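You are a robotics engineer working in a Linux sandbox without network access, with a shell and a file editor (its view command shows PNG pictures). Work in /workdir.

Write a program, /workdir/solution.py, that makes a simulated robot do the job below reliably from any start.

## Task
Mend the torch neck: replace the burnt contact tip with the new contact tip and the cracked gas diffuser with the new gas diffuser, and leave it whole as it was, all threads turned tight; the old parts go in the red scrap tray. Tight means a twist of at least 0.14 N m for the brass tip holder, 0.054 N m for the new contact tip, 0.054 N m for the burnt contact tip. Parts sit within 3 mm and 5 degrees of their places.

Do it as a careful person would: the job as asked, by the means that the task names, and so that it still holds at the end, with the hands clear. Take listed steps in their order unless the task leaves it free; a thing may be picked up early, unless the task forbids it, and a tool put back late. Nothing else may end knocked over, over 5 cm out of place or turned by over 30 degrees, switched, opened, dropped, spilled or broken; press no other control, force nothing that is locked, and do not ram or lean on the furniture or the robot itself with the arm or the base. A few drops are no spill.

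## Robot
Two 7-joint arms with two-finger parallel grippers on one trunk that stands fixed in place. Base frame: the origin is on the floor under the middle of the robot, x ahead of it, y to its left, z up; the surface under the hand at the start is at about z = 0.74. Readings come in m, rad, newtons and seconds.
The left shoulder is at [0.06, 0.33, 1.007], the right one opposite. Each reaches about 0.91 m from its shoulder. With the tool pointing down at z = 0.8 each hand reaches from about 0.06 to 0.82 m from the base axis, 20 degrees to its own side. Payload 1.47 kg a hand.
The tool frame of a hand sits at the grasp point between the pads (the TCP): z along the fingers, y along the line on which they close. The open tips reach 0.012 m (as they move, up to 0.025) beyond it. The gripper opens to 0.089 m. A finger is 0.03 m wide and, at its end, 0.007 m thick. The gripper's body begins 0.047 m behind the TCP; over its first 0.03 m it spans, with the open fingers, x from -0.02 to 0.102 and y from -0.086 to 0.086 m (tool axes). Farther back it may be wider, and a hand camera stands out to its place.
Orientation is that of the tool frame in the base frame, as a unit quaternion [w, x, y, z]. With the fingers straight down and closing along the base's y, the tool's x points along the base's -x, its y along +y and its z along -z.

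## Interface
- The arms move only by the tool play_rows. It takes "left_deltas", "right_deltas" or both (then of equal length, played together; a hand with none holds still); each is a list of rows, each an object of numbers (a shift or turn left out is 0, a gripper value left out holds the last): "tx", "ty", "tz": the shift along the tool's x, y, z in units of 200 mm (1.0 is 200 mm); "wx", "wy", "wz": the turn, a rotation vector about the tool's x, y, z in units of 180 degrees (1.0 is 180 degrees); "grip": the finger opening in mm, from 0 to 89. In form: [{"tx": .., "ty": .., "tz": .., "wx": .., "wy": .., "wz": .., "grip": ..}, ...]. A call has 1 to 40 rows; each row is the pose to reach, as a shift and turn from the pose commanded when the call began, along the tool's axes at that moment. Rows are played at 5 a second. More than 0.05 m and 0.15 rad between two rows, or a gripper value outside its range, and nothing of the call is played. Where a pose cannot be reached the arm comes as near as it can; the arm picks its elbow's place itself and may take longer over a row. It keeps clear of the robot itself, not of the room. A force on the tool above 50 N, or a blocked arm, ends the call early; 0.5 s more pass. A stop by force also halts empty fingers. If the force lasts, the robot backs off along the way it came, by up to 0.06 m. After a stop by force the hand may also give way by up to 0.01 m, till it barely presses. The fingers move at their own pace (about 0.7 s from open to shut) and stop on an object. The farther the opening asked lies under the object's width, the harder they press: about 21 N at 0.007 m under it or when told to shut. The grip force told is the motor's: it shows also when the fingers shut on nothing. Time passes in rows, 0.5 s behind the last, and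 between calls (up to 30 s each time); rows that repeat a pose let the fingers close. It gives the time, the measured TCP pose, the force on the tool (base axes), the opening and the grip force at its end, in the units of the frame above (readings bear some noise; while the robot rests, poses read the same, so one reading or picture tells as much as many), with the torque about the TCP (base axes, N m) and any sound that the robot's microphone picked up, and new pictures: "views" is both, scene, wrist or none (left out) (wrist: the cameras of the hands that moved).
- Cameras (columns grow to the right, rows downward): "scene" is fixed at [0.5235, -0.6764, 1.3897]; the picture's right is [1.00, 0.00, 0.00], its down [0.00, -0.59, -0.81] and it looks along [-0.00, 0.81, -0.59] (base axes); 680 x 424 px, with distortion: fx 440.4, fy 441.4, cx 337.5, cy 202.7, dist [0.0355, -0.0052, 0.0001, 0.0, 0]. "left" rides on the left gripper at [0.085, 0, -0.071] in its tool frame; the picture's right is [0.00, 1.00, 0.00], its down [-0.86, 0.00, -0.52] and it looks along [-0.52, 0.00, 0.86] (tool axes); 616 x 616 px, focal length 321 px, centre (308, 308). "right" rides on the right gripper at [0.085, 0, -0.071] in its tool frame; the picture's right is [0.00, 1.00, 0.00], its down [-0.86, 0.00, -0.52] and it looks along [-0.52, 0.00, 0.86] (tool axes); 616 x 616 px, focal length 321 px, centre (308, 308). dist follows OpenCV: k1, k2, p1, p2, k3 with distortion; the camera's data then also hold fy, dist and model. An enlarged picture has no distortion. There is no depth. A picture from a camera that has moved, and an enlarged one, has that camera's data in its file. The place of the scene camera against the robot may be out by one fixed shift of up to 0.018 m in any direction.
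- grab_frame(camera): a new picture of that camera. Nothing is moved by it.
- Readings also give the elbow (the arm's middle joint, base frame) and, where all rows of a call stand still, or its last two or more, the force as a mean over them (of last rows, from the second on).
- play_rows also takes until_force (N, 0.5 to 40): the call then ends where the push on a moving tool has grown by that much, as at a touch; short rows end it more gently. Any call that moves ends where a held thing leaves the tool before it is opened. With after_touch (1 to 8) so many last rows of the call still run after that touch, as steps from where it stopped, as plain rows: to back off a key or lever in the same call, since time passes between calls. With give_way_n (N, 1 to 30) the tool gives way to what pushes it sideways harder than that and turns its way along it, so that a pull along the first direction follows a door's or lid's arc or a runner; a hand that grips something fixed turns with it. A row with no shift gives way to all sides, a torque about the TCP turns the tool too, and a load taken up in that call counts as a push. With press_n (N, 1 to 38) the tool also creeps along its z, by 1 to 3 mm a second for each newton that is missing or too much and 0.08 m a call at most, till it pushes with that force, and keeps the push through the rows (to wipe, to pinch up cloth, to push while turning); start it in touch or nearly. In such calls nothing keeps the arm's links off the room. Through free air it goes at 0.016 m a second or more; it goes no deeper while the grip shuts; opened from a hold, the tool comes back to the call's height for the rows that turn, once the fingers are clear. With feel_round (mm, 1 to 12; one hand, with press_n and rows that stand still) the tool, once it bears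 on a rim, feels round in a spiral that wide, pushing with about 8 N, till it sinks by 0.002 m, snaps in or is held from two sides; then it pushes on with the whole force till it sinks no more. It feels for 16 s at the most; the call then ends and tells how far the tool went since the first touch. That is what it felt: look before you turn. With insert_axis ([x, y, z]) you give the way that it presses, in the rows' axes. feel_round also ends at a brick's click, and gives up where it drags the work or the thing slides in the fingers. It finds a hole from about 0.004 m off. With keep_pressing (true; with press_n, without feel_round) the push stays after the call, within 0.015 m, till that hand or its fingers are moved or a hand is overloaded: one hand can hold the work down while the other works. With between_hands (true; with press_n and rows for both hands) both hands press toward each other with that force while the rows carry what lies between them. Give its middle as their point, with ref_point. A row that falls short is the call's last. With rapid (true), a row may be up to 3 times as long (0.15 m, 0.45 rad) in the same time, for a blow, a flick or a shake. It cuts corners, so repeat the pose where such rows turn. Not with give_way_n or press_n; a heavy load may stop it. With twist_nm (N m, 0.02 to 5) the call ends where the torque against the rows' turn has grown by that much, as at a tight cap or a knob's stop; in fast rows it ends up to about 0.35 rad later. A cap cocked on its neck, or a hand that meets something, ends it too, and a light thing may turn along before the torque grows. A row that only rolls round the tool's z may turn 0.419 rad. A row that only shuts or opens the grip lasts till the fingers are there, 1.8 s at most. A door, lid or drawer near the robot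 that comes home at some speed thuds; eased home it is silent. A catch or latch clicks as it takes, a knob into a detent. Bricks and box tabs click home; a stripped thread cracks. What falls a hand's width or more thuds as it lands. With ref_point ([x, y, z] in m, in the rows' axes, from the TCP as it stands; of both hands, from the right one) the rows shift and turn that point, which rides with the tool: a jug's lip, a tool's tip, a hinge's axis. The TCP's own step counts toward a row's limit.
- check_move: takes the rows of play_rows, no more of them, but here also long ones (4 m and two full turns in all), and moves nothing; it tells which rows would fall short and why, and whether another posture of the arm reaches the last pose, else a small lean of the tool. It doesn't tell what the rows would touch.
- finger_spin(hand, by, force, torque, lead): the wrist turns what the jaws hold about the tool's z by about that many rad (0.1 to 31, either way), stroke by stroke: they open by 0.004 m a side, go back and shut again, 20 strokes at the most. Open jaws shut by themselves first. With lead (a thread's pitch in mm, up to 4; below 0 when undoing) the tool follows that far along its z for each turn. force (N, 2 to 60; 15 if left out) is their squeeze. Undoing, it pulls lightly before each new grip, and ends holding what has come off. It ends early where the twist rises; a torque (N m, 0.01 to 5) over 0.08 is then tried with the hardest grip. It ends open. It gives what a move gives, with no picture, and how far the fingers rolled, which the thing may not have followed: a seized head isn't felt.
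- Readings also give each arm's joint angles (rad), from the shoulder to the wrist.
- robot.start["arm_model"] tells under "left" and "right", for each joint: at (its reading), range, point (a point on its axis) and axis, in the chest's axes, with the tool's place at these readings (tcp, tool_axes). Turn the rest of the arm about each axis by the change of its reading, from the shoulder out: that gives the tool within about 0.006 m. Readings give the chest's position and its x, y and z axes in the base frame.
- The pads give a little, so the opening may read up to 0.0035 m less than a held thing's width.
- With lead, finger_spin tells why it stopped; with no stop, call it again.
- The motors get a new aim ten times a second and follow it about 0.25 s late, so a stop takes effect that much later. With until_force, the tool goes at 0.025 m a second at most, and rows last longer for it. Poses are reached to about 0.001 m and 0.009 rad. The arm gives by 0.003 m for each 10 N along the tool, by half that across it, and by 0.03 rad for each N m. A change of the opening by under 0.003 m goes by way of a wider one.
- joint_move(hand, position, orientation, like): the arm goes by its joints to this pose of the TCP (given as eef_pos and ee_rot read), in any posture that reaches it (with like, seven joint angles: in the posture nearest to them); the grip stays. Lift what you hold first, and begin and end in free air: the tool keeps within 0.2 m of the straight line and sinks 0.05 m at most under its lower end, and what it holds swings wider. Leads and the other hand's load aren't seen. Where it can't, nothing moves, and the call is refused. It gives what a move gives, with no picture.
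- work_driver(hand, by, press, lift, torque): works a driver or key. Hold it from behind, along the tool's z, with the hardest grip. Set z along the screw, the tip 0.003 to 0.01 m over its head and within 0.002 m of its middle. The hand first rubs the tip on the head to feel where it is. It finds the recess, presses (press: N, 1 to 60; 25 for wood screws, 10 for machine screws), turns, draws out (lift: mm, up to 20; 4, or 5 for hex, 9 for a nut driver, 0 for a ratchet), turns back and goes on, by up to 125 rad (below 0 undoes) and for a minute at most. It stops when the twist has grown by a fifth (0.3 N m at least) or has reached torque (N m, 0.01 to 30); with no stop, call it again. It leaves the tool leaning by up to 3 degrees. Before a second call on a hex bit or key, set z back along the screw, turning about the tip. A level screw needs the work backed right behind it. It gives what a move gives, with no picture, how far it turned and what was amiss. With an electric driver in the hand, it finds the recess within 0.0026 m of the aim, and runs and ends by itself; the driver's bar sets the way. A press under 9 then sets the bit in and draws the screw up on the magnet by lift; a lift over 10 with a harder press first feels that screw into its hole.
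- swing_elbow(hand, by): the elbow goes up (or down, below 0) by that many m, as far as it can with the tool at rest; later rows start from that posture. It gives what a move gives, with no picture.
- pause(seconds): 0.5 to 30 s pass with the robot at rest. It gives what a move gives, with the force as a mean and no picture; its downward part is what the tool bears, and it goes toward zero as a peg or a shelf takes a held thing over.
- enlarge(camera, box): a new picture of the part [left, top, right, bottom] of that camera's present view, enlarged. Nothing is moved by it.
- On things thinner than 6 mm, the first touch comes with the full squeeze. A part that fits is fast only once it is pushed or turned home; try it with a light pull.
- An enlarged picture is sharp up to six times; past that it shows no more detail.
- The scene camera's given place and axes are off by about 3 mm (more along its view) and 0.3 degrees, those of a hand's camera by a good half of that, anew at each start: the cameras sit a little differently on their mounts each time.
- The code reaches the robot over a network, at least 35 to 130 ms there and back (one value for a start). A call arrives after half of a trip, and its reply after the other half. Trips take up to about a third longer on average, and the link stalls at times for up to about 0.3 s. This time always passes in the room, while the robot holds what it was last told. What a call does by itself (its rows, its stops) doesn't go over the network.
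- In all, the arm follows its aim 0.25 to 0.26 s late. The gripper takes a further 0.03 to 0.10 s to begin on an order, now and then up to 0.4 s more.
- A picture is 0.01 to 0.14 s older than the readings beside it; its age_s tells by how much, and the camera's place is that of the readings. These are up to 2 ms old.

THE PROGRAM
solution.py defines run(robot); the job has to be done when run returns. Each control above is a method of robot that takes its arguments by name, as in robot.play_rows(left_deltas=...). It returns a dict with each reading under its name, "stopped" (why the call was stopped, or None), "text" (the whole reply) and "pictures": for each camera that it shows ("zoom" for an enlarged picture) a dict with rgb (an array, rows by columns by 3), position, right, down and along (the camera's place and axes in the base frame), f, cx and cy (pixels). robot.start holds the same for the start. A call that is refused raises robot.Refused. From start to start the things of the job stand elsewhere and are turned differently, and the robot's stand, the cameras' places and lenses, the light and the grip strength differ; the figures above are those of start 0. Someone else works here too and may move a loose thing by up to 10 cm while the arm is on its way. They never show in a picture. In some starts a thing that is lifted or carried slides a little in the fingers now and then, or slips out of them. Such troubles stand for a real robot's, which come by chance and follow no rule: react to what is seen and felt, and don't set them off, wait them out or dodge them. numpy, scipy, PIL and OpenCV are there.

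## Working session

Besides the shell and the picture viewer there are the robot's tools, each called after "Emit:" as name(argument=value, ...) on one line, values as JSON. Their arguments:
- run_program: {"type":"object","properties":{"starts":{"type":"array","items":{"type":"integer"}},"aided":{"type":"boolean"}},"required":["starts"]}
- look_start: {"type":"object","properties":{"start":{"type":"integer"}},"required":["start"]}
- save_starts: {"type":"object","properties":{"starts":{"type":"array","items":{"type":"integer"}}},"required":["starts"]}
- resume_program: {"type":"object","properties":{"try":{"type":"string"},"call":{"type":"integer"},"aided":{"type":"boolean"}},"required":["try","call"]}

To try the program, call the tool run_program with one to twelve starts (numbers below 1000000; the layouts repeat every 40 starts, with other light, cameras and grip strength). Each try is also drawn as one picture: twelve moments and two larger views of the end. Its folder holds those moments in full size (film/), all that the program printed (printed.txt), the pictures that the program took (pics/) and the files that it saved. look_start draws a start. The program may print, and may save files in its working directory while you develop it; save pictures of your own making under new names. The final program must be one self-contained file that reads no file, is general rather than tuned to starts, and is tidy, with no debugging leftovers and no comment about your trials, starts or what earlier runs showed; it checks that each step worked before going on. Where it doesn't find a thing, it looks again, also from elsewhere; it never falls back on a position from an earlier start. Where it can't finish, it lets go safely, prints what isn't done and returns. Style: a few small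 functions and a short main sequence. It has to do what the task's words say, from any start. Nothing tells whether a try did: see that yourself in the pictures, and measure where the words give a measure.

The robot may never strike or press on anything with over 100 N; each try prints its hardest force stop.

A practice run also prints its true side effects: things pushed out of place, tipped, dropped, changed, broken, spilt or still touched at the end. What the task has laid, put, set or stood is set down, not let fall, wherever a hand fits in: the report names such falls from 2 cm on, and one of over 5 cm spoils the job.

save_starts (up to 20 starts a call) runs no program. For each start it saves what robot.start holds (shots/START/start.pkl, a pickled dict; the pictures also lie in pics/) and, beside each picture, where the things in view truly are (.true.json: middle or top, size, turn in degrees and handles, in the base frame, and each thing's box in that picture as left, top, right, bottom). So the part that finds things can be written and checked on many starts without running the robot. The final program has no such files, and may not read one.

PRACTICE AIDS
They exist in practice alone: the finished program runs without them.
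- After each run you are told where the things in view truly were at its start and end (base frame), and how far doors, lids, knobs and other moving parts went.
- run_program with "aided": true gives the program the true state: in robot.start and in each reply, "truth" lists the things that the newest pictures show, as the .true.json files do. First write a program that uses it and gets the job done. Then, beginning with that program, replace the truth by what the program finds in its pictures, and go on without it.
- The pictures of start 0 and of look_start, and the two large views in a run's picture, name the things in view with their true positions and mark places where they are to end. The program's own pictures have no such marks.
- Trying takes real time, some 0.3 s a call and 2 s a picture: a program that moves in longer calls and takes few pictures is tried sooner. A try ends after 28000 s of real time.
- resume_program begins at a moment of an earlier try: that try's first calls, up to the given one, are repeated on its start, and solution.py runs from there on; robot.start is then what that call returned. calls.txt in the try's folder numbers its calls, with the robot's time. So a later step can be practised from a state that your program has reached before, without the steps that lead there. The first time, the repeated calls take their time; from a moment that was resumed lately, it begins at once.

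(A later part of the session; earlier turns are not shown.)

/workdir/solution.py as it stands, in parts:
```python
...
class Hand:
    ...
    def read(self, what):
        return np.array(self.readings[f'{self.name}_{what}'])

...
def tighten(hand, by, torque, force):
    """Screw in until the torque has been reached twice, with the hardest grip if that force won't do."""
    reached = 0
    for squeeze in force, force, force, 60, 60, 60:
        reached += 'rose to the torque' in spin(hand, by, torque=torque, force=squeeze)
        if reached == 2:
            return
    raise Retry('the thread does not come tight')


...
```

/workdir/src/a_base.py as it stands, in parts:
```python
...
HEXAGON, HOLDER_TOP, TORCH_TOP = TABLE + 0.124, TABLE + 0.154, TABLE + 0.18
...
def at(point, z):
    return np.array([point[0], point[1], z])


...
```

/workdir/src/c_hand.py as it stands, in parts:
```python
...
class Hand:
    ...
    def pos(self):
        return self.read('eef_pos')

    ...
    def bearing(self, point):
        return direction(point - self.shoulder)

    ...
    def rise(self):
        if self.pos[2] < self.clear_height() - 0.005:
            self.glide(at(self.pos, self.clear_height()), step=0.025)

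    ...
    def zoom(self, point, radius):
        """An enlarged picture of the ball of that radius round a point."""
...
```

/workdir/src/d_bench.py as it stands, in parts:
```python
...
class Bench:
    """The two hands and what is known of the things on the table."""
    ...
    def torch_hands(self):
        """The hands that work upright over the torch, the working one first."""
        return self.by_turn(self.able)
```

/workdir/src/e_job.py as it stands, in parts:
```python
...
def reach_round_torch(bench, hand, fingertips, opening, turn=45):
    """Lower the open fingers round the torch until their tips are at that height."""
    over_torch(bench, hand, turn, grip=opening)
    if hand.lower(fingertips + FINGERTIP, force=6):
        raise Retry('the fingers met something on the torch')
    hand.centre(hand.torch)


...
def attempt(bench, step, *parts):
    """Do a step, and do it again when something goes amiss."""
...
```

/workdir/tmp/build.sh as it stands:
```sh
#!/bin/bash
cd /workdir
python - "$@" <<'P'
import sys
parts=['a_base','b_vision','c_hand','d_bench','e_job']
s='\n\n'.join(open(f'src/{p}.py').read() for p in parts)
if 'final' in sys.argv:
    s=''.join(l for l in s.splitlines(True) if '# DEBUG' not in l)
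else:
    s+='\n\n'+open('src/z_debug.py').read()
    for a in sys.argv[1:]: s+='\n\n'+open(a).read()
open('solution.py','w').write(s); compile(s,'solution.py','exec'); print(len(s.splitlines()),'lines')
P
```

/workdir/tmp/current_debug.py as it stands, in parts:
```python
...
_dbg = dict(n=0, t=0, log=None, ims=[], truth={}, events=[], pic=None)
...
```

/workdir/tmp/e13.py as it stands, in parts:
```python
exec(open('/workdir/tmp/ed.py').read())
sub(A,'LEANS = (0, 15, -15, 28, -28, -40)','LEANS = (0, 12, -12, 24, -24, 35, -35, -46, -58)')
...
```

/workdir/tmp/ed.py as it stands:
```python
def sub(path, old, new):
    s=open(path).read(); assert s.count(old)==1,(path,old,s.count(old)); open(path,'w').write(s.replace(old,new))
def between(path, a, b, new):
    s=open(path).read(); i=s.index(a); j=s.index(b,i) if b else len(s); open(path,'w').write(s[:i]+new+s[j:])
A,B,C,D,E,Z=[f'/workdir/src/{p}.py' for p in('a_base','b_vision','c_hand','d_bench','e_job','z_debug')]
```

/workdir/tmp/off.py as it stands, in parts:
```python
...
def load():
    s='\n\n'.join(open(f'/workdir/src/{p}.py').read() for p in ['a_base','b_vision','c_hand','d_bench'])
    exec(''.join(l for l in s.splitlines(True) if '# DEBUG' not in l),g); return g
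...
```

Emit:
run_program(starts=[191,192,193,194,195,196,197,198,199,200,201,202])

```text
start 191: the program ran to its end; ended at 601 s after 263 calls; force stops 0; side effects: none; picture: runs/042_start191/film.png
truly, at the start (base frame, m): new gas diffuser middle [0.525, -0.104, 0.749], turned -132.0 degrees; new contact tip middle [0.4, -0.023, 0.756], turned 119.0 degrees; copper nozzle middle [0.595, -0.05, 0.879], turned -90.0 degrees; burnt contact tip middle [0.595, -0.05, 0.904], turned -90.0 degrees; neck scrap tray top [0.581, -0.229, 0.744], turned -54.0 degrees; red scrap tray middle [0.581, -0.229, 0.752], turned -54.0 degrees
truly, at the end (base frame, m): brown insulator middle [0.595, -0.05, 0.86], turned -90.0 degrees; new gas diffuser middle [0.595, -0.05, 0.883], turned -45.0 degrees; brass tip holder middle [0.595, -0.05, 0.879], turned -106.0 degrees; new contact tip middle [0.595, -0.05, 0.904], turned 119.0 degrees; copper nozzle middle [0.595, -0.05, 0.879], turned -86.0 degrees; burnt contact tip middle [0.567, -0.21, 0.76], turned -148.0 degrees; cracked gas diffuser middle [0.594, -0.248, 0.753], turned -133.0 degrees; neck scrap tray top [0.581, -0.229, 0.744], turned -54.0 degrees; red scrap tray middle [0.581, -0.229, 0.752], turned -54.0 degrees

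start 192: the program ran to its end; ended at 627 s after 285 calls; force stops 0; side effects: none; picture: runs/042_start192/film.png
truly, at the start (base frame, m): new gas diffuser middle [0.619, 0.081, 0.749], turned -34.0 degrees; new contact tip middle [0.609, -0.152, 0.756], turned -148.0 degrees; copper nozzle middle [0.545, -0.05, 0.879], turned -90.0 degrees; burnt contact tip middle [0.545, -0.05, 0.904], turned -90.0 degrees; neck scrap tray top [0.542, -0.267, 0.744], turned -72.0 degrees
truly, at the end (base frame, m): new gas diffuser middle [0.545, -0.05, 0.883], turned -86.0 degrees; new contact tip middle [0.545, -0.05, 0.904], turned -150.0 degrees; copper nozzle middle [0.545, -0.05, 0.879], turned -97.0 degrees; burnt contact tip middle [0.535, -0.247, 0.76], turned -163.0 degrees; cracked gas diffuser middle [0.548, -0.291, 0.753], turned -151.0 degrees; neck scrap tray top [0.542, -0.267, 0.744], turned -72.0 degrees; red scrap tray middle [0.542, -0.267, 0.752], turned -72.0 degrees

start 193: the program ran to its end; ended at 771 s after 407 calls; force stops 0; side effects: none; picture: runs/042_start193/film.png
truly, at the start (base frame, m): new gas diffuser middle [0.599, -0.113, 0.749], turned -103.0 degrees; new contact tip middle [0.544, 0.234, 0.756], turned 30.0 degrees; copper nozzle middle [0.645, -0.05, 0.879], turned -90.0 degrees; burnt contact tip middle [0.645, -0.05, 0.904], turned -90.0 degrees; neck scrap tray top [0.644, -0.256, 0.744], turned -68.0 degrees
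truly, at the end (base frame, m): brown insulator middle [0.645, -0.05, 0.86], turned -90.0 degrees; new gas diffuser middle [0.645, -0.05, 0.883], turned -31.0 degrees; brass tip holder middle [0.645, -0.05, 0.879], turned -104.0 degrees; new contact tip middle [0.645, -0.05, 0.904], turned -68.0 degrees; copper nozzle middle [0.644, -0.05, 0.879], turned -86.0 degrees; burnt contact tip middle [0.635, -0.234, 0.76], turned -143.0 degrees; cracked gas diffuser middle [0.653, -0.276, 0.753], turned -130.0 degrees; neck scrap tray top [0.644, -0.256, 0.744], turned -68.0 degrees
Trouble: the new contact tip slipped out of the fingers.
Trouble: the new contact tip slipped out of the fingers.

start 194: the program ran to its end; ended at 577 s after 258 calls; force stops 0; side effects: none; picture: runs/042_start194/film.png
truly, at the start (base frame, m): new gas diffuser middle [0.619, 0.341, 0.749], turned -155.0 degrees; new contact tip middle [0.666, 0.104, 0.756], turned -34.0 degrees; copper nozzle middle [0.595, 0.0, 0.879], turned -90.0 degrees; burnt contact tip middle [0.595, 0.0, 0.904], turned -90.0 degrees; neck scrap tray top [0.48, -0.11, 0.744], turned 111.0 degrees; red scrap tray middle [0.48, -0.11, 0.752], turned 111.0 degrees
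truly, at the end (base frame, m): brown insulator middle [0.595, 0.0, 0.86], turned -90.0 degrees; new gas diffuser middle [0.595, 0.0, 0.883], turned 164.0 degrees; brass tip holder middle [0.595, 0.0, 0.879], turned -104.0 degrees; new contact tip middle [0.595, 0.0, 0.904], turned -35.0 degrees; copper nozzle middle [0.595, 0.0, 0.879], turned -90.0 degrees; burnt contact tip middle [0.471, -0.089, 0.76], turned -162.0 degrees; cracked gas diffuser middle [0.488, -0.13, 0.753], turned -169.0 degrees; neck scrap tray top [0.48, -0.11, 0.744], turned 111.0 degrees

start 195: the program ran to its end; ended at 616 s after 284 calls; force stops 0; side effects: none; picture: runs/042_start195/film.png
truly, at the start (base frame, m): new gas diffuser middle [0.665, 0.118, 0.749], turned -170.0 degrees; new contact tip middle [0.454, -0.011, 0.756], turned -174.0 degrees; copper nozzle middle [0.595, 0.0, 0.879], turned -90.0 degrees; burnt contact tip middle [0.595, 0.0, 0.904], turned -90.0 degrees; neck scrap tray top [0.585, -0.133, 0.744], turned -115.0 degrees
truly, at the end (base frame, m): brown insulator middle [0.595, 0.0, 0.86], turned -90.0 degrees; new gas diffuser middle [0.595, 0.0, 0.883], turned 171.0 degrees; brass tip holder middle [0.595, 0.0, 0.879], turned -112.0 degrees; new contact tip middle [0.595, 0.0, 0.904], turned -169.0 degrees; copper nozzle middle [0.595, 0.0, 0.879], turned -97.0 degrees; burnt contact tip middle [0.595, -0.112, 0.76], turned -89.0 degrees; cracked gas diffuser middle [0.576, -0.153, 0.753], turned 163.0 degrees; neck scrap tray top [0.585, -0.133, 0.744], turned -115.0 degrees
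Trouble: the new gas diffuser is no longer where it was.

start 196: the program ran to its end; ended at 624 s after 290 calls; force stops 0; side effects: none; picture: runs/042_start196/film.png
truly, at the start (base frame, m): new gas diffuser middle [0.405, 0.063, 0.749], turned 13.0 degrees; new contact tip middle [0.581, 0.085, 0.756], turned 8.0 degrees; copper nozzle middle [0.545, 0.0, 0.879], turned -90.0 degrees; burnt contact tip middle [0.545, 0.0, 0.904], turned -90.0 degrees; neck scrap tray top [0.541, -0.115, 0.744], turned 152.0 degrees; red scrap tray middle [0.541, -0.115, 0.752], turned 152.0 degrees
truly, at the end (base frame, m): brown insulator middle [0.545, 0.0, 0.86], turned -90.0 degrees; new gas diffuser middle [0.545, 0.0, 0.883], turned 17.0 degrees; brass tip holder middle [0.545, 0.0, 0.879], turned -102.0 degrees; new contact tip middle [0.545, 0.0, 0.904], turned -89.0 degrees; copper nozzle middle [0.545, 0.0, 0.879], turned -89.0 degrees; burnt contact tip middle [0.52, -0.104, 0.76], turned -117.0 degrees; cracked gas diffuser middle [0.561, -0.124, 0.753], turned -111.0 degrees; neck scrap tray top [0.541, -0.115, 0.744], turned 152.0 degrees
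Trouble: the new contact tip did not go in.

start 197: the program ran to its end; ended at 648 s after 322 calls; force stops 0; side effects: none; picture: runs/042_start197/film.png
truly, at the start (base frame, m): new gas diffuser middle [0.367, 0.187, 0.749], turned 173.0 degrees; new contact tip middle [0.496, 0.336, 0.756], turned 32.0 degrees; copper nozzle middle [0.545, 0.05, 0.879], turned -90.0 degrees; burnt contact tip middle [0.545, 0.05, 0.904], turned -90.0 degrees; neck scrap tray top [0.517, -0.17, 0.744], turned -102.0 degrees; red scrap tray middle [0.517, -0.17, 0.752], turned -102.0 degrees
truly, at the end (base frame, m): brown insulator middle [0.545, 0.05, 0.86], turned -90.0 degrees; new gas diffuser middle [0.545, 0.05, 0.883], turned -104.0 degrees; brass tip holder middle [0.545, 0.05, 0.879], turned -104.0 degrees; new contact tip middle [0.545, 0.05, 0.904], turned -16.0 degrees; copper nozzle middle [0.545, 0.05, 0.879], turned -97.0 degrees; burnt contact tip middle [0.521, -0.146, 0.76], turned 169.0 degrees; cracked gas diffuser middle [0.512, -0.192, 0.753], turned 173.0 degrees; neck scrap tray top [0.517, -0.17, 0.744], turned -102.0 degrees; red scrap tray middle [0.517, -0.17, 0.752], turned -102.0 degrees

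start 198: the program ran to its end; ended at 593 s after 277 calls; force stops 0; side effects: none; picture: runs/042_start198/film.png
truly, at the start (base frame, m): new gas diffuser middle [0.544, 0.393, 0.749], turned -66.0 degrees; new contact tip middle [0.634, 0.217, 0.756], turned 64.0 degrees; copper nozzle middle [0.545, 0.1, 0.879], turned -90.0 degrees; burnt contact tip middle [0.545, 0.1, 0.904], turned -90.0 degrees; neck scrap tray top [0.397, 0.043, 0.744], turned -74.0 degrees; red scrap tray middle [0.397, 0.043, 0.752], turned -74.0 degrees
truly, at the end (base frame, m): brown insulator middle [0.545, 0.1, 0.86], turned -90.0 degrees; new gas diffuser middle [0.545, 0.1, 0.883], turned 26.0 degrees; brass tip holder middle [0.545, 0.1, 0.879], turned -104.0 degrees; new contact tip middle [0.545, 0.1, 0.904], turned 72.0 degrees; copper nozzle middle [0.545, 0.099, 0.879], turned -94.0 degrees; burnt contact tip middle [0.39, 0.063, 0.76], turned -20.0 degrees; cracked gas diffuser middle [0.404, 0.016, 0.753], turned -4.0 degrees; neck scrap tray top [0.397, 0.043, 0.744], turned -74.0 degrees

start 199: the program ran to its end; ended at 587 s after 267 calls; force stops 0; side effects: none; picture: runs/042_start199/film.png
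truly, at the start (base frame, m): new gas diffuser middle [0.434, 0.117, 0.749], turned 176.0 degrees; new contact tip middle [0.615, 0.083, 0.756], turned 28.0 degrees; copper nozzle middle [0.545, -0.05, 0.879], turned -90.0 degrees; burnt contact tip middle [0.545, -0.05, 0.904], turned -90.0 degrees; neck scrap tray top [0.504, -0.235, 0.744], turned 159.0 degrees; red scrap tray middle [0.504, -0.235, 0.752], turned 159.0 degrees
truly, at the end (base frame, m): brown insulator middle [0.545, -0.05, 0.86], turned -90.0 degrees; new gas diffuser middle [0.545, -0.05, 0.883], turned 176.0 degrees; brass tip holder middle [0.545, -0.05, 0.879], turned -105.0 degrees; new contact tip middle [0.545, -0.05, 0.904], turned -25.0 degrees; copper nozzle middle [0.545, -0.05, 0.879], turned -90.0 degrees; burnt contact tip middle [0.483, -0.226, 0.76], turned -119.0 degrees; cracked gas diffuser middle [0.525, -0.242, 0.753], turned -90.0 degrees; neck scrap tray top [0.504, -0.235, 0.744], turned 159.0 degrees; red scrap tray middle [0.504, -0.235, 0.752], turned 159.0 degrees

start 200: the program ran to its end; ended at 619 s after 280 calls; force stops 0; side effects: none; picture: runs/042_start200/film.png
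truly, at the start (base frame, m): new gas diffuser middle [0.503, 0.086, 0.749], turned 62.0 degrees; new contact tip middle [0.532, 0.311, 0.756], turned -14.0 degrees; copper nozzle middle [0.595, 0.0, 0.879], turned -90.0 degrees; burnt contact tip middle [0.595, 0.0, 0.904], turned -90.0 degrees; neck scrap tray top [0.532, -0.197, 0.744], turned -63.0 degrees
truly, at the end (base frame, m): brown insulator middle [0.595, 0.0, 0.86], turned -90.0 degrees; new gas diffuser middle [0.595, 0.0, 0.883], turned 107.0 degrees; brass tip holder middle [0.595, 0.0, 0.879], turned -103.0 degrees; new contact tip middle [0.595, 0.0, 0.904], turned -63.0 degrees; copper nozzle middle [0.595, 0.0, 0.879], turned -90.0 degrees; burnt contact tip middle [0.521, -0.174, 0.76], turned -154.0 degrees; cracked gas diffuser middle [0.543, -0.213, 0.753], turned -137.0 degrees; neck scrap tray top [0.532, -0.197, 0.744], turned -63.0 degrees; red scrap tray middle [0.532, -0.197, 0.752], turned -63.0 degrees

start 201: the program ran to its end; ended at 702 s after 333 calls; force stops 0; side effects: none; picture: runs/042_start201/film.png
truly, at the start (base frame, m): new gas diffuser middle [0.478, 0.24, 0.749], turned 164.0 degrees; new contact tip middle [0.464, 0.094, 0.756], turned 133.0 degrees; copper nozzle middle [0.545, 0.05, 0.879], turned -90.0 degrees; burnt contact tip middle [0.545, 0.05, 0.904], turned -90.0 degrees; neck scrap tray top [0.564, -0.133, 0.744], turned -122.0 degrees; red scrap tray middle [0.564, -0.133, 0.752], turned -122.0 degrees
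truly, at the end (base frame, m): brown insulator middle [0.545, 0.05, 0.86], turned -90.0 degrees; new gas diffuser middle [0.545, 0.05, 0.883], turned 81.0 degrees; brass tip holder middle [0.545, 0.05, 0.879], turned -103.0 degrees; new contact tip middle [0.545, 0.05, 0.904], turned 133.0 degrees; copper nozzle middle [0.545, 0.05, 0.879], turned -98.0 degrees; burnt contact tip middle [0.576, -0.113, 0.76], turned -116.0 degrees; cracked gas diffuser middle [0.554, -0.152, 0.753], turned 147.0 degrees; neck scrap tray top [0.564, -0.133, 0.744], turned -122.0 degrees
Trouble: the new gas diffuser did not go in.

start 202: the program ran to its end; ended at 602 s after 299 calls; force stops 0; side effects: none; picture: runs/042_start202/film.png
truly, at the start (base frame, m): new gas diffuser middle [0.587, 0.014, 0.749], turned 79.0 degrees; new contact tip middle [0.554, -0.024, 0.756], turned -84.0 degrees; copper nozzle middle [0.545, -0.1, 0.879], turned -90.0 degrees; burnt contact tip middle [0.545, -0.1, 0.904], turned -90.0 degrees; neck scrap tray top [0.511, -0.304, 0.744], turned -55.0 degrees
truly, at the end (base frame, m): brown insulator middle [0.545, -0.1, 0.86], turned -90.0 degrees; new gas diffuser middle [0.545, -0.1, 0.883], turned 153.0 degrees; brass tip holder middle [0.545, -0.1, 0.879], turned -113.0 degrees; new contact tip middle [0.545, -0.1, 0.904], turned -6.0 degrees; copper nozzle middle [0.546, -0.1, 0.879], turned -90.0 degrees; burnt contact tip middle [0.499, -0.288, 0.76], turned -147.0 degrees; cracked gas diffuser middle [0.523, -0.32, 0.753], turned -129.0 degrees; neck scrap tray top [0.511, -0.304, 0.744], turned -55.0 degrees; red scrap tray middle [0.511, -0.304, 0.752], turned -55.0 degrees
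```

```bash
cd /workdir; cat > tmp/x10.py <<'P'
_spin = spin
def spin(hand, by, **options):
    text = _spin(hand, by, **options)
    hand.zoom(at(hand.torch, 0.88), 0.06)
    t = _dbg['truth']
    y = [t[n]['yaw'] if n in t else None for n in ('new contact tip', 'brass tip holder')]
    extra = [l[:50] for l in text.split('\n') if l and not l.startswith(('left_', 'right_', 'chest', 't:', 'right joints', 'left joints'))]
    print(by, options.get('torque'), y, extra)
    return text
def fit_nozzle(bench): pass
P
tmp/build.sh tmp/x10.py
```

```text
1337 lines
```

Emit:
run_program(starts=[195,202,190], aided=true)

```text
start 195: the program ran to its end; ended at 570 s after 257 calls; force stops 0; side effects: none; picture: runs/043_start195/film.png
truly, at the start (base frame, m): new gas diffuser middle [0.665, 0.118, 0.749], turned -170.0 degrees; new contact tip middle [0.454, -0.011, 0.756], turned -174.0 degrees; copper nozzle middle [0.595, 0.0, 0.879], turned -90.0 degrees; burnt contact tip middle [0.595, 0.0, 0.904], turned -90.0 degrees; neck scrap tray top [0.585, -0.133, 0.744], turned -115.0 degrees
truly, at the end (base frame, m): brown insulator middle [0.595, 0.0, 0.86], turned -90.0 degrees; new gas diffuser middle [0.595, 0.0, 0.883], turned 136.0 degrees; brass tip holder middle [0.595, 0.0, 0.879], turned -103.0 degrees; new contact tip middle [0.595, 0.0, 0.904], turned -177.0 degrees; copper nozzle middle [0.413, 0.101, 0.78], turned -95.0 degrees; burnt contact tip middle [0.595, -0.112, 0.76], turned -113.0 degrees; cracked gas diffuser middle [0.577, -0.154, 0.753], turned 164.0 degrees; neck scrap tray top [0.585, -0.133, 0.744], turned -115.0 degrees
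3 0.2 [-174.0, -101.0] ['fingers rolled: 0.035', 'strokes: 2', 'stopped: the twist at the wrist rose to the torque']
3 0.2 [-174.0, -104.0] ['fingers rolled: 0.035', 'strokes: 2', 'stopped: the twist at the wrist rose to the torque']
-31 None [-174.0, -103.0] ['fingers rolled: -16.057', 'strokes: 6']
-31 None [-174.0, -103.0] ['fingers rolled: -12.741', 'strokes: 5', 'stopped: it has come off its thread and is still h']
31 0.08 [143.0, -103.0] ['fingers rolled: 19.548', 'strokes: 7']
31 0.08 [-174.0, -103.0] ['fingers rolled: 5.672', 'strokes: 4', 'stopped: the twist at the wrist rose to the torque']
31 0.08 [-176.0, -103.0] ['fingers rolled: 0.035', 'strokes: 2', 'stopped: the twist at the wrist rose to the torque']
1 0.11 [-177.0, -103.0] ['fingers rolled: 0.995', 'strokes: 1']
t 570.0 calls 257
67 SLID s=0.82 nozzle by [-0.4 -0.7  6.4] -0.8 deg

start 202: the program ran to its end; ended at 523 s after 232 calls; force stops 0; side effects: none; picture: runs/043_start202/film.png
truly, at the start (base frame, m): new gas diffuser middle [0.587, 0.014, 0.749], turned 79.0 degrees; new contact tip middle [0.554, -0.024, 0.756], turned -84.0 degrees; copper nozzle middle [0.545, -0.1, 0.879], turned -90.0 degrees; burnt contact tip middle [0.545, -0.1, 0.904], turned -90.0 degrees; neck scrap tray top [0.511, -0.304, 0.744], turned -55.0 degrees
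truly, at the end (base frame, m): brown insulator middle [0.545, -0.1, 0.86], turned -90.0 degrees; new gas diffuser middle [0.545, -0.1, 0.883], turned 150.0 degrees; brass tip holder middle [0.545, -0.1, 0.879], turned -105.0 degrees; new contact tip middle [0.545, -0.1, 0.904], turned -7.0 degrees; copper nozzle middle [0.385, -0.001, 0.78], turned -93.0 degrees; burnt contact tip middle [0.499, -0.285, 0.76], turned -129.0 degrees; cracked gas diffuser middle [0.522, -0.322, 0.753], turned -133.0 degrees; neck scrap tray top [0.511, -0.304, 0.744], turned -55.0 degrees; red scrap tray middle [0.511, -0.304, 0.752], turned -55.0 degrees
3 0.2 [-84.0, -101.0] ['fingers rolled: 0.035', 'strokes: 2', 'stopped: the twist at the wrist rose to the torque']
3 0.2 [-84.0, -105.0] ['fingers rolled: 0.035', 'strokes: 2', 'stopped: the twist at the wrist rose to the torque']
-31 None [-84.0, -105.0] ['fingers rolled: -16.057', 'strokes: 6']
-31 None [-84.0, -105.0] ['fingers rolled: -9.425', 'strokes: 4', 'stopped: it has come off its thread and is still h']
31 0.08 [-116.0, -105.0] ['fingers rolled: 20.769', 'strokes: 7']
31 0.08 [-7.0, -105.0] ['fingers rolled: 4.102', 'strokes: 4', 'stopped: the twist at the wrist rose to the torque']
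31 0.08 [-2.0, -105.0] ['fingers rolled: 0.035', 'strokes: 2', 'stopped: the twist at the wrist rose to the torque']
1 0.11 [-7.0, -105.0] ['fingers rolled: 0.995', 'strokes: 1']
t 523.4 calls 232

start 190: the program ran to its end; ended at 582 s after 252 calls; force stops 0; side effects: none; picture: runs/043_start190/film.png
truly, at the start (base frame, m): new gas diffuser middle [0.696, 0.12, 0.749], turned 27.0 degrees; new contact tip middle [0.603, 0.098, 0.756], turned 39.0 degrees; copper nozzle middle [0.595, 0.0, 0.879], turned -90.0 degrees; burnt contact tip middle [0.595, 0.0, 0.904], turned -90.0 degrees; neck scrap tray top [0.498, -0.093, 0.744], turned -82.0 degrees; red scrap tray middle [0.498, -0.093, 0.752], turned -82.0 degrees
truly, at the end (base frame, m): brown insulator middle [0.595, 0.0, 0.86], turned -90.0 degrees; new gas diffuser middle [0.595, 0.001, 0.883], turned 12.0 degrees; brass tip holder middle [0.595, 0.0, 0.879], turned -105.0 degrees; new contact tip middle [0.595, 0.0, 0.904], turned 5.0 degrees; copper nozzle middle [0.434, 0.082, 0.78], turned -89.0 degrees; cracked gas diffuser middle [0.502, -0.114, 0.753], turned -153.0 degrees
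3 0.2 [39.0, -101.0] ['fingers rolled: 0.035', 'strokes: 2', 'stopped: the twist at the wrist rose to the torque']
3 0.2 [39.0, -105.0] ['fingers rolled: 0.035', 'strokes: 2', 'stopped: the twist at the wrist rose to the torque']
-31 None [39.0, -105.0] ['fingers rolled: -16.057', 'strokes: 6']
-31 None [39.0, -105.0] ['fingers rolled: -9.599', 'strokes: 4', 'stopped: it has come off its thread and is still h']
31 0.08 [-26.0, -105.0] ['fingers rolled: 19.373', 'strokes: 7']
31 0.08 [7.0, -105.0] ['fingers rolled: 5.62', 'strokes: 4', 'stopped: the twist at the wrist rose to the torque']
31 0.08 [5.0, -105.0] ['fingers rolled: 0.035', 'strokes: 2', 'stopped: the twist at the wrist rose to the torque']
1 0.11 [5.0, -105.0] ['fingers rolled: 0.995', 'strokes: 2']
t 582.2 calls 252
```

```bash
cd /workdir; python - <<'P'
import glob,cv2,json,numpy as np,re
rows=[]
for d in 'runs/042_start195','runs/042_start202','runs/041_start190','runs/042_start194':
    calls = [l.split() for l in open(d + '/calls.txt') if l[0].isdigit()]
    print(d,[(c[0],round(float(c[1])-float(calls[i-1][1]),1)) for i,c in enumerate(calls) if c[-1]=='finger_spin'])
    spins=[int(c[0]) for c in calls if c[-1]=='finger_spin']
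    order=[int(c[0]) for c in calls if c[-1] in ('enlarge','grab_frame')]
    pics=sorted(p for p in glob.glob(d+'/pics/*.png') if not p.split('/')[-1].startswith('000'))
    ims=[]
    for n,p in zip(order,pics):
        if 'zoom' not in p: continue
        j=json.load(open(p[:-4]+'.json')); pos=np.array(j['position'])
        if not 1.025<pos[2]<1.045 or n<spins[0]-12: continue
        T={'195':(0.595,0),'202':(0.545,-0.1),'190':(0.595,0),'194':(0.595,0)}[d[-3:]]
        ax=np.array([j['right'],j['down'],j['along']]).T
        l=(np.array([*T,0.868])-pos)@ax; u,v=j['cx']+j['f']*l[0]/l[2],j['cy']+j['f']*l[1]/l[2]; h=j['f']*0.022/l[2]
        if np.hypot(pos[0]-T[0],pos[1]-T[1])>0.095 or not(0<u<616 and 0<v<616): continue
        M=np.array([[100/h,0,100-u*100/h],[0,100/h,100-v*100/h]])
        im=cv2.warpAffine(cv2.convertScaleAbs(cv2.imread(p),alpha=1.3),M,(200,200))
        cv2.putText(im,f"{d[-3:]} c{n} {np.degrees(np.arctan2(pos[1]-T[1],pos[0]-T[0])):.0f}",(3,190),0,0.5,(0,255,255),1); ims.append(im)
    rows.append(np.hstack((ims+[np.zeros((200,200,3),np.uint8)]*6)[:6]))
cv2.imwrite('tmp/a.png',np.vstack(rows))
P
```

```text
runs/042_start195 [('109', 11.9), ('110', 11.4), ('122', 71.1), ('123', 59.2), ('229', 66.4), ('230', 33.0), ('231', 10.7), ('232', 8.2)]
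runs/042_start202 [('127', 11.9), ('128', 11.5), ('147', 71.1), ('148', 45.7), ('239', 60.3), ('240', 31.5), ('241', 10.8), ('242', 8.1)]
runs/041_start190 [('111', 11.6), ('112', 11.3), ('126', 69.8), ('127', 45.8), ('235', 66.0), ('236', 33.1), ('237', 11.0), ('238', 14.0)]
runs/042_start194 [('99', 11.1), ('100', 10.9), ('110', 69.4), ('111', 46.1), ('202', 65.3), ('203', 31.9), ('204', 11.0), ('205', 11.5)]
```

View /workdir/tmp/a.png

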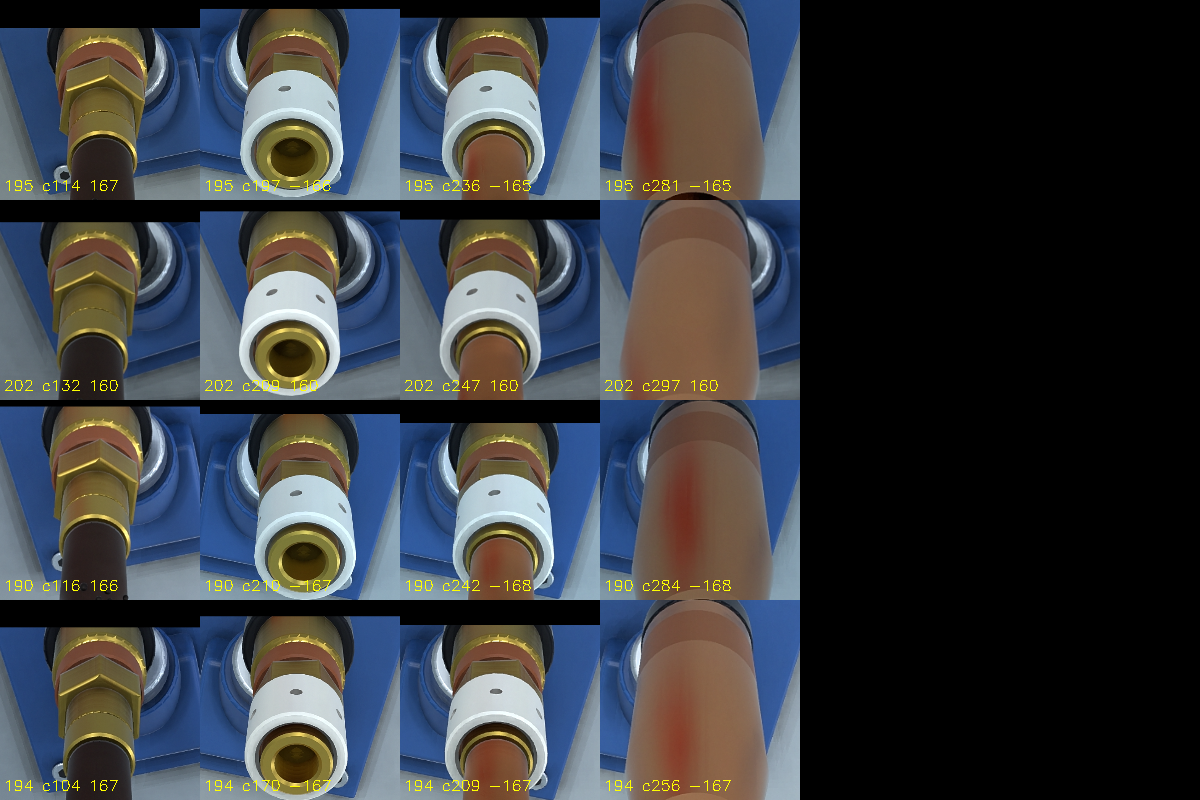

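```bash
cd /workdir; cat > tmp/x11.py <<'P'
def run(robot):
    bench = Bench(robot)
    attempt(bench, survey); attempt(bench, remove_nozzle); attempt(bench, scrap, bench.old_diffuser)
    hand = bench.torch_hands()[0]
    reach_round_torch(bench, hand, HEXAGON + 0.0015, 0.032, turn=120 - hand.side * hand.bearing(bench.torch) % 60)
    def yaw():
        hand.zoom(at(bench.torch, 0.87), 0.06)
        return _dbg['truth'].get('brass tip holder', {}).get('yaw')
    print('start', yaw())
    for t in 0.1, 0.14, 0.17, 0.2, 0.2, 0.2, 0.2, 0.25, 0.3, 0.35, 0.4, 0.5, 0.6:
        text = spin(hand, 1, torque=t, force=30)
        print(t, yaw(), [l[:60] for l in text.split('\n') if l and not l.startswith(('left_', 'right_', 'chest', 't:', 'right joints', 'left joints', 'strokes', 'stopped: the twist at the wrist rose to the torque'))])
    hand.rise()
P
tmp/build.sh tmp/x11.py
```

```text
1340 lines
```

Emit:
run_program(starts=[195,202], aided=true)

```text
start 195: the program ran to its end; ended at 314 s after 152 calls; force stops 0; side effects: none; picture: runs/044_start195/film.png
truly, at the start (base frame, m): new gas diffuser middle [0.665, 0.118, 0.749], turned -170.0 degrees; new contact tip middle [0.454, -0.011, 0.756], turned -174.0 degrees; copper nozzle middle [0.595, 0.0, 0.879], turned -90.0 degrees; burnt contact tip middle [0.595, 0.0, 0.904], turned -90.0 degrees; neck scrap tray top [0.585, -0.133, 0.744], turned -115.0 degrees
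truly, at the end (base frame, m): brown insulator middle [0.595, 0.0, 0.86], turned -90.0 degrees; new gas diffuser middle [0.665, 0.118, 0.749], turned -170.0 degrees; brass tip holder middle [0.595, 0.0, 0.879], turned -106.0 degrees; new contact tip middle [0.454, -0.011, 0.756], turned -174.0 degrees; copper nozzle middle [0.417, 0.099, 0.78], turned -90.0 degrees; burnt contact tip middle [0.595, 0.0, 0.904], turned -106.0 degrees; cracked gas diffuser middle [0.576, -0.152, 0.753], turned 149.0 degrees; neck scrap tray top [0.585, -0.133, 0.744], turned -115.0 degrees; red scrap tray middle [0.585, -0.133, 0.752], turned -115.0 degrees; leaflet middle [0.845, 0.084, 0.873], turned -84.0 degrees
start -90.0
0.1 -93.0 ['fingers rolled: 0.035']
0.14 -97.0 ['fingers rolled: 0.017']
0.17 -101.0 ['fingers rolled: 0.035']
0.2 -104.0 ['fingers rolled: 0.035']
0.2 -104.0 ['fingers rolled: 0.017']
0.2 -104.0 ['fingers rolled: 0.035']
0.2 -105.0 ['fingers rolled: 0.995']
0.25 -105.0 ['fingers rolled: 0.035']
0.3 -106.0 ['fingers rolled: 0.995']
0.35 -106.0 ['fingers rolled: 0.995']
0.4 -106.0 ['fingers rolled: 0.995']
0.5 -106.0 ['fingers rolled: 0.995']
0.6 -106.0 ['fingers rolled: 0.995']

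start 202: the program ran to its end; ended at 317 s after 167 calls; force stops 0; side effects: none; picture: runs/044_start202/film.png
truly, at the start (base frame, m): new gas diffuser middle [0.587, 0.014, 0.749], turned 79.0 degrees; new contact tip middle [0.554, -0.024, 0.756], turned -84.0 degrees; copper nozzle middle [0.545, -0.1, 0.879], turned -90.0 degrees; burnt contact tip middle [0.545, -0.1, 0.904], turned -90.0 degrees; neck scrap tray top [0.511, -0.304, 0.744], turned -55.0 degrees
truly, at the end (base frame, m): brown insulator middle [0.545, -0.1, 0.86], turned -90.0 degrees; new gas diffuser middle [0.587, 0.014, 0.749], turned 79.0 degrees; brass tip holder middle [0.545, -0.1, 0.879], turned -109.0 degrees; new contact tip middle [0.554, -0.024, 0.756], turned -84.0 degrees; copper nozzle middle [0.382, 0.0, 0.78], turned -91.0 degrees; burnt contact tip middle [0.545, -0.1, 0.904], turned -109.0 degrees; cracked gas diffuser middle [0.526, -0.32, 0.753], turned -128.0 degrees; neck scrap tray top [0.511, -0.304, 0.744], turned -55.0 degrees; leaflet middle [0.771, -0.049, 0.873], turned -101.0 degrees; red scrap tray middle [0.511, -0.304, 0.752], turned -55.0 degrees
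start -90.0
0.1 -91.0 ['fingers rolled: 0.035']
0.14 -95.0 ['fingers rolled: 0.035']
0.17 -99.0 ['fingers rolled: 0.035']
0.2 -104.0 ['fingers rolled: 0.035']
0.2 -106.0 ['fingers rolled: 0.035']
0.2 -108.0 ['fingers rolled: 0.017']
0.2 -108.0 ['fingers rolled: 0.0']
0.25 -108.0 ['fingers rolled: 0.035']
0.3 -109.0 ['fingers rolled: 0.995']
0.35 -109.0 ['fingers rolled: 0.995']
0.4 -110.0 ['fingers rolled: 0.995']
0.5 -110.0 ['fingers rolled: 0.995']
0.6 -109.0 ['fingers rolled: 0.995']
```

```bash
cd /workdir; python - <<'P'
exec(open('/workdir/tmp/ed.py').read())
sub(E, '''    """Screw in until the torque has been reached twice, with the hardest grip if that force won't do."""
    reached = 0
    for squeeze in force, force, force, 60, 60, 60:
        reached += 'rose to the torque' in spin(hand, by, torque=torque, force=squeeze)
''', '''    """Screw in until the torque has been reached twice; if the fingers slip, grip harder and ask a little less."""
    reached = 0
    for squeeze, twist in [(force, torque)] * 3 + [(60, 0.85 * torque)] * 3:
        reached += 'rose to the torque' in spin(hand, by, torque=twist, force=squeeze)
''')
P
tmp/build.sh final; awk 'length>120' solution.py; grep -c "DEBUG\|_dbg\|truth" solution.py; mkdir -p bak/v7; cp src/* bak/v7/; cp solution.py bak/v7/final_solution.py
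```

```text
1255 lines
0
```

Emit:
run_program(starts=[203,204,205,206,207,208,209,210,211,212,213,214])

```text
start 203: the program ran to its end; ended at 586 s after 269 calls; force stops 0; side effects: none; picture: runs/045_start203/film.png
truly, at the start (base frame, m): new gas diffuser middle [0.426, 0.224, 0.749], turned -69.0 degrees; new contact tip middle [0.471, -0.247, 0.756], turned 130.0 degrees; copper nozzle middle [0.545, -0.05, 0.879], turned -90.0 degrees; burnt contact tip middle [0.545, -0.05, 0.904], turned -90.0 degrees; neck scrap tray top [0.551, -0.256, 0.744], turned -86.0 degrees; red scrap tray middle [0.551, -0.256, 0.752], turned -86.0 degrees
truly, at the end (base frame, m): new gas diffuser middle [0.545, -0.05, 0.883], turned -123.0 degrees; new contact tip middle [0.545, -0.05, 0.904], turned -77.0 degrees; copper nozzle middle [0.545, -0.049, 0.879], turned -103.0 degrees; burnt contact tip middle [0.549, -0.235, 0.76], turned -160.0 degrees; cracked gas diffuser middle [0.554, -0.278, 0.753], turned -166.0 degrees; neck scrap tray top [0.552, -0.256, 0.744], turned -86.0 degrees; red scrap tray middle [0.552, -0.256, 0.752], turned -86.0 degrees

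start 204: the program ran to its end; ended at 607 s after 284 calls; force stops 0; side effects: none; picture: runs/045_start204/film.png
truly, at the start (base frame, m): new gas diffuser middle [0.496, 0.042, 0.749], turned 128.0 degrees; new contact tip middle [0.512, -0.158, 0.756], turned 90.0 degrees; copper nozzle middle [0.595, -0.1, 0.879], turned -90.0 degrees; burnt contact tip middle [0.595, -0.1, 0.904], turned -90.0 degrees; neck scrap tray top [0.595, -0.306, 0.744], turned -88.0 degrees
truly, at the end (base frame, m): new gas diffuser middle [0.595, -0.1, 0.883], turned -165.0 degrees; new contact tip middle [0.595, -0.1, 0.904], turned 81.0 degrees; copper nozzle middle [0.596, -0.1, 0.879], turned -89.0 degrees; burnt contact tip middle [0.594, -0.283, 0.76], turned -157.0 degrees; cracked gas diffuser middle [0.594, -0.327, 0.753], turned -159.0 degrees; neck scrap tray top [0.595, -0.306, 0.744], turned -88.0 degrees; red scrap tray middle [0.595, -0.306, 0.752], turned -88.0 degrees

start 205: the program ran to its end; ended at 616 s after 265 calls; force stops 0; side effects: none; picture: runs/045_start205/film.png
truly, at the start (base frame, m): new gas diffuser middle [0.454, -0.087, 0.749], turned 94.0 degrees; new contact tip middle [0.603, 0.241, 0.756], turned 54.0 degrees; copper nozzle middle [0.595, 0.0, 0.879], turned -90.0 degrees; burnt contact tip middle [0.595, 0.0, 0.904], turned -90.0 degrees; neck scrap tray top [0.617, -0.186, 0.744], turned -95.0 degrees
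truly, at the end (base frame, m): new contact tip middle [0.595, 0.0, 0.904], turned 7.0 degrees; copper nozzle middle [0.595, 0.0, 0.879], turned -90.0 degrees; burnt contact tip middle [0.619, -0.159, 0.76], turned 167.0 degrees; cracked gas diffuser middle [0.617, -0.206, 0.753], turned -166.0 degrees; neck scrap tray top [0.617, -0.185, 0.744], turned -95.0 degrees

start 206: the program ran to its end; ended at 606 s after 284 calls; force stops 0; side effects: none; picture: runs/045_start206/film.png
truly, at the start (base frame, m): new gas diffuser middle [0.63, 0.051, 0.749], turned 58.0 degrees; new contact tip middle [0.637, -0.161, 0.756], turned -51.0 degrees; copper nozzle middle [0.545, -0.05, 0.879], turned -90.0 degrees; burnt contact tip middle [0.545, -0.05, 0.904], turned -90.0 degrees; neck scrap tray top [0.449, -0.23, 0.744], turned -125.0 degrees; red scrap tray middle [0.449, -0.23, 0.752], turned -125.0 degrees
truly, at the end (base frame, m): brown insulator middle [0.545, -0.05, 0.86], turned -90.0 degrees; new gas diffuser middle [0.545, -0.05, 0.883], turned -13.0 degrees; brass tip holder middle [0.545, -0.05, 0.879], turned -104.0 degrees; new contact tip middle [0.545, -0.05, 0.904], turned -7.0 degrees; copper nozzle middle [0.545, -0.05, 0.879], turned -98.0 degrees; burnt contact tip middle [0.463, -0.21, 0.76], turned 135.0 degrees; cracked gas diffuser middle [0.436, -0.247, 0.753], turned 163.0 degrees; neck scrap tray top [0.45, -0.23, 0.744], turned -125.0 degrees; red scrap tray middle [0.45, -0.23, 0.752], turned -125.0 degrees

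start 207: the program ran to its end; ended at 587 s after 257 calls; force stops 0; side effects: none; picture: runs/045_start207/film.png
truly, at the start (base frame, m): new gas diffuser middle [0.61, 0.248, 0.749], turned -107.0 degrees; new contact tip middle [0.68, 0.283, 0.756], turned -168.0 degrees; copper nozzle middle [0.595, 0.1, 0.879], turned -90.0 degrees; burnt contact tip middle [0.595, 0.1, 0.904], turned -90.0 degrees; neck scrap tray top [0.516, -0.033, 0.744], turned -88.0 degrees; red scrap tray middle [0.516, -0.033, 0.752], turned -88.0 degrees
truly, at the end (base frame, m): brown insulator middle [0.595, 0.1, 0.86], turned -90.0 degrees; new gas diffuser middle [0.595, 0.1, 0.883], turned 80.0 degrees; brass tip holder middle [0.595, 0.1, 0.879], turned -104.0 degrees; new contact tip middle [0.595, 0.1, 0.904], turned -166.0 degrees; copper nozzle middle [0.595, 0.1, 0.879], turned -90.0 degrees; burnt contact tip middle [0.516, -0.009, 0.76], turned -21.0 degrees; cracked gas diffuser middle [0.517, -0.056, 0.753], turned -33.0 degrees; neck scrap tray top [0.516, -0.033, 0.744], turned -88.0 degrees

start 208: the program ran to its end; ended at 673 s after 322 calls; force stops 0; side effects: none; picture: runs/045_start208/film.png
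truly, at the start (base frame, m): new gas diffuser middle [0.43, 0.038, 0.749], turned -28.0 degrees; new contact tip middle [0.417, -0.137, 0.756], turned 21.0 degrees; copper nozzle middle [0.545, -0.05, 0.879], turned -90.0 degrees; burnt contact tip middle [0.545, -0.05, 0.904], turned -90.0 degrees; neck scrap tray top [0.53, -0.25, 0.744], turned -85.0 degrees; red scrap tray middle [0.53, -0.25, 0.752], turned -85.0 degrees
truly, at the end (base frame, m): brown insulator middle [0.545, -0.05, 0.86], turned -90.0 degrees; new gas diffuser middle [0.545, -0.05, 0.883], turned 51.0 degrees; brass tip holder middle [0.545, -0.05, 0.879], turned -103.0 degrees; new contact tip middle [0.545, -0.05, 0.904], turned 22.0 degrees; copper nozzle middle [0.545, -0.05, 0.879], turned 166.0 degrees; burnt contact tip middle [0.529, -0.228, 0.76], turned -178.0 degrees; cracked gas diffuser middle [0.531, -0.268, 0.753], turned -164.0 degrees; neck scrap tray top [0.53, -0.25, 0.744], turned -85.0 degrees; red scrap tray middle [0.53, -0.25, 0.752], turned -85.0 degrees
Trouble: the nozzle slipped out of the fingers.
Trouble: the nozzle slipped out of the fingers.

start 209: the program ran to its end; ended at 674 s after 318 calls; force stops 0; side effects: none; picture: runs/045_start209/film.png
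truly, at the start (base frame, m): new gas diffuser middle [0.552, 0.084, 0.749], turned -128.0 degrees; new contact tip middle [0.649, -0.074, 0.756], turned -47.0 degrees; copper nozzle middle [0.645, 0.05, 0.879], turned -90.0 degrees; burnt contact tip middle [0.645, 0.05, 0.904], turned -90.0 degrees; neck scrap tray top [0.551, -0.094, 0.744], turned -19.0 degrees
truly, at the end (base frame, m): brown insulator middle [0.645, 0.05, 0.86], turned -90.0 degrees; new gas diffuser middle [0.645, 0.05, 0.883], turned 69.0 degrees; brass tip holder middle [0.645, 0.05, 0.879], turned -116.0 degrees; new contact tip middle [0.645, 0.05, 0.904], turned -89.0 degrees; copper nozzle middle [0.645, 0.05, 0.879], turned -93.0 degrees; burnt contact tip middle [0.534, -0.087, 0.76], turned 106.0 degrees; cracked gas diffuser middle [0.574, -0.103, 0.753], turned -126.0 degrees; neck scrap tray top [0.551, -0.094, 0.744], turned -19.0 degrees
Trouble: the new gas diffuser is no longer where it was.

start 210: the program ran to its end; ended at 690 s after 341 calls; force stops 0; side effects: none; picture: runs/045_start210/film.png
truly, at the start (base frame, m): new gas diffuser middle [0.421, 0.26, 0.749], turned -25.0 degrees; new contact tip middle [0.531, -0.088, 0.756], turned 178.0 degrees; copper nozzle middle [0.545, 0.05, 0.879], turned -90.0 degrees; burnt contact tip middle [0.545, 0.05, 0.904], turned -90.0 degrees; neck scrap tray top [0.444, -0.081, 0.744], turned -90.0 degrees
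truly, at the end (base frame, m): new contact tip middle [0.545, 0.05, 0.904], turned -177.0 degrees; copper nozzle middle [0.545, 0.05, 0.879], turned -97.0 degrees; burnt contact tip middle [0.444, -0.058, 0.76], turned -177.0 degrees; cracked gas diffuser middle [0.443, -0.102, 0.753], turned -177.0 degrees; neck scrap tray top [0.444, -0.081, 0.744], turned -90.0 degrees
Trouble: the nozzle slipped out of the fingers.
Trouble: the nozzle slipped out of the fingers.

start 211: the program ran to its end; ended at 598 s after 263 calls; force stops 0; side effects: none; picture: runs/045_start211/film.png
truly, at the start (base frame, m): new gas diffuser middle [0.56, 0.143, 0.749], turned -101.0 degrees; new contact tip middle [0.461, -0.121, 0.756], turned -143.0 degrees; copper nozzle middle [0.545, -0.1, 0.879], turned -90.0 degrees; burnt contact tip middle [0.545, -0.1, 0.904], turned -90.0 degrees; neck scrap tray top [0.486, -0.286, 0.744], turned -125.0 degrees; red scrap tray middle [0.486, -0.286, 0.752], turned -125.0 degrees
truly, at the end (base frame, m): new contact tip middle [0.545, -0.1, 0.904], turned -140.0 degrees; copper nozzle middle [0.545, -0.1, 0.879], turned -88.0 degrees; burnt contact tip middle [0.499, -0.267, 0.76], turned 159.0 degrees; cracked gas diffuser middle [0.472, -0.305, 0.753], turned 170.0 degrees; neck scrap tray top [0.486, -0.286, 0.744], turned -125.0 degrees; red scrap tray middle [0.486, -0.286, 0.752], turned -125.0 degrees

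start 212: the program ran to its end; ended at 580 s after 278 calls; force stops 0; side effects: none; picture: runs/045_start212/film.png
truly, at the start (base frame, m): new gas diffuser middle [0.377, 0.105, 0.749], turned 59.0 degrees; new contact tip middle [0.461, -0.098, 0.756], turned -145.0 degrees; copper nozzle middle [0.545, -0.1, 0.879], turned -90.0 degrees; burnt contact tip middle [0.545, -0.1, 0.904], turned -90.0 degrees; neck scrap tray top [0.465, -0.217, 0.744], turned -58.0 degrees; red scrap tray middle [0.465, -0.217, 0.752], turned -58.0 degrees
truly, at the end (base frame, m): new gas diffuser middle [0.545, -0.1, 0.883], turned 82.0 degrees; new contact tip middle [0.545, -0.1, 0.904], turned -133.0 degrees; copper nozzle middle [0.545, -0.1, 0.879], turned -97.0 degrees; burnt contact tip middle [0.454, -0.197, 0.76], turned -128.0 degrees; cracked gas diffuser middle [0.477, -0.235, 0.753], turned -131.0 degrees; neck scrap tray top [0.465, -0.217, 0.744], turned -58.0 degrees; red scrap tray middle [0.465, -0.217, 0.752], turned -58.0 degrees

start 213: the program ran to its end; ended at 625 s after 287 calls; force stops 0; side effects: none; picture: runs/045_start213/film.png
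truly, at the start (base frame, m): new gas diffuser middle [0.455, 0.047, 0.749], turned 124.0 degrees; new contact tip middle [0.578, 0.093, 0.756], turned 107.0 degrees; copper nozzle middle [0.545, -0.1, 0.879], turned -90.0 degrees; burnt contact tip middle [0.545, -0.1, 0.904], turned -90.0 degrees; neck scrap tray top [0.549, -0.308, 0.744], turned -98.0 degrees
truly, at the end (base frame, m): brown insulator middle [0.545, -0.1, 0.86], turned -90.0 degrees; new gas diffuser middle [0.545, -0.1, 0.883], turned -87.0 degrees; brass tip holder middle [0.545, -0.1, 0.879], turned -102.0 degrees; new contact tip middle [0.545, -0.1, 0.904], turned 50.0 degrees; copper nozzle middle [0.546, -0.1, 0.879], turned -89.0 degrees; burnt contact tip middle [0.554, -0.284, 0.76], turned -171.0 degrees; cracked gas diffuser middle [0.547, -0.33, 0.753], turned -161.0 degrees; neck scrap tray top [0.549, -0.308, 0.744], turned -98.0 degrees; red scrap tray middle [0.549, -0.308, 0.752], turned -98.0 degrees

start 214: the program ran to its end; ended at 655 s after 310 calls; force stops 0; side effects: none; picture: runs/045_start214/film.png
truly, at the start (base frame, m): new gas diffuser middle [0.655, 0.143, 0.749], turned -113.0 degrees; new contact tip middle [0.568, 0.046, 0.756], turned 85.0 degrees; copper nozzle middle [0.645, -0.05, 0.879], turned -90.0 degrees; burnt contact tip middle [0.645, -0.05, 0.904], turned -90.0 degrees; neck scrap tray top [0.564, -0.112, 0.744], turned -77.0 degrees
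truly, at the end (base frame, m): new gas diffuser middle [0.645, -0.049, 0.883], turned -75.0 degrees; new contact tip middle [0.645, -0.05, 0.904], turned -179.0 degrees; copper nozzle middle [0.645, -0.05, 0.879], turned -88.0 degrees; burnt contact tip middle [0.558, -0.088, 0.76], turned -179.0 degrees
```

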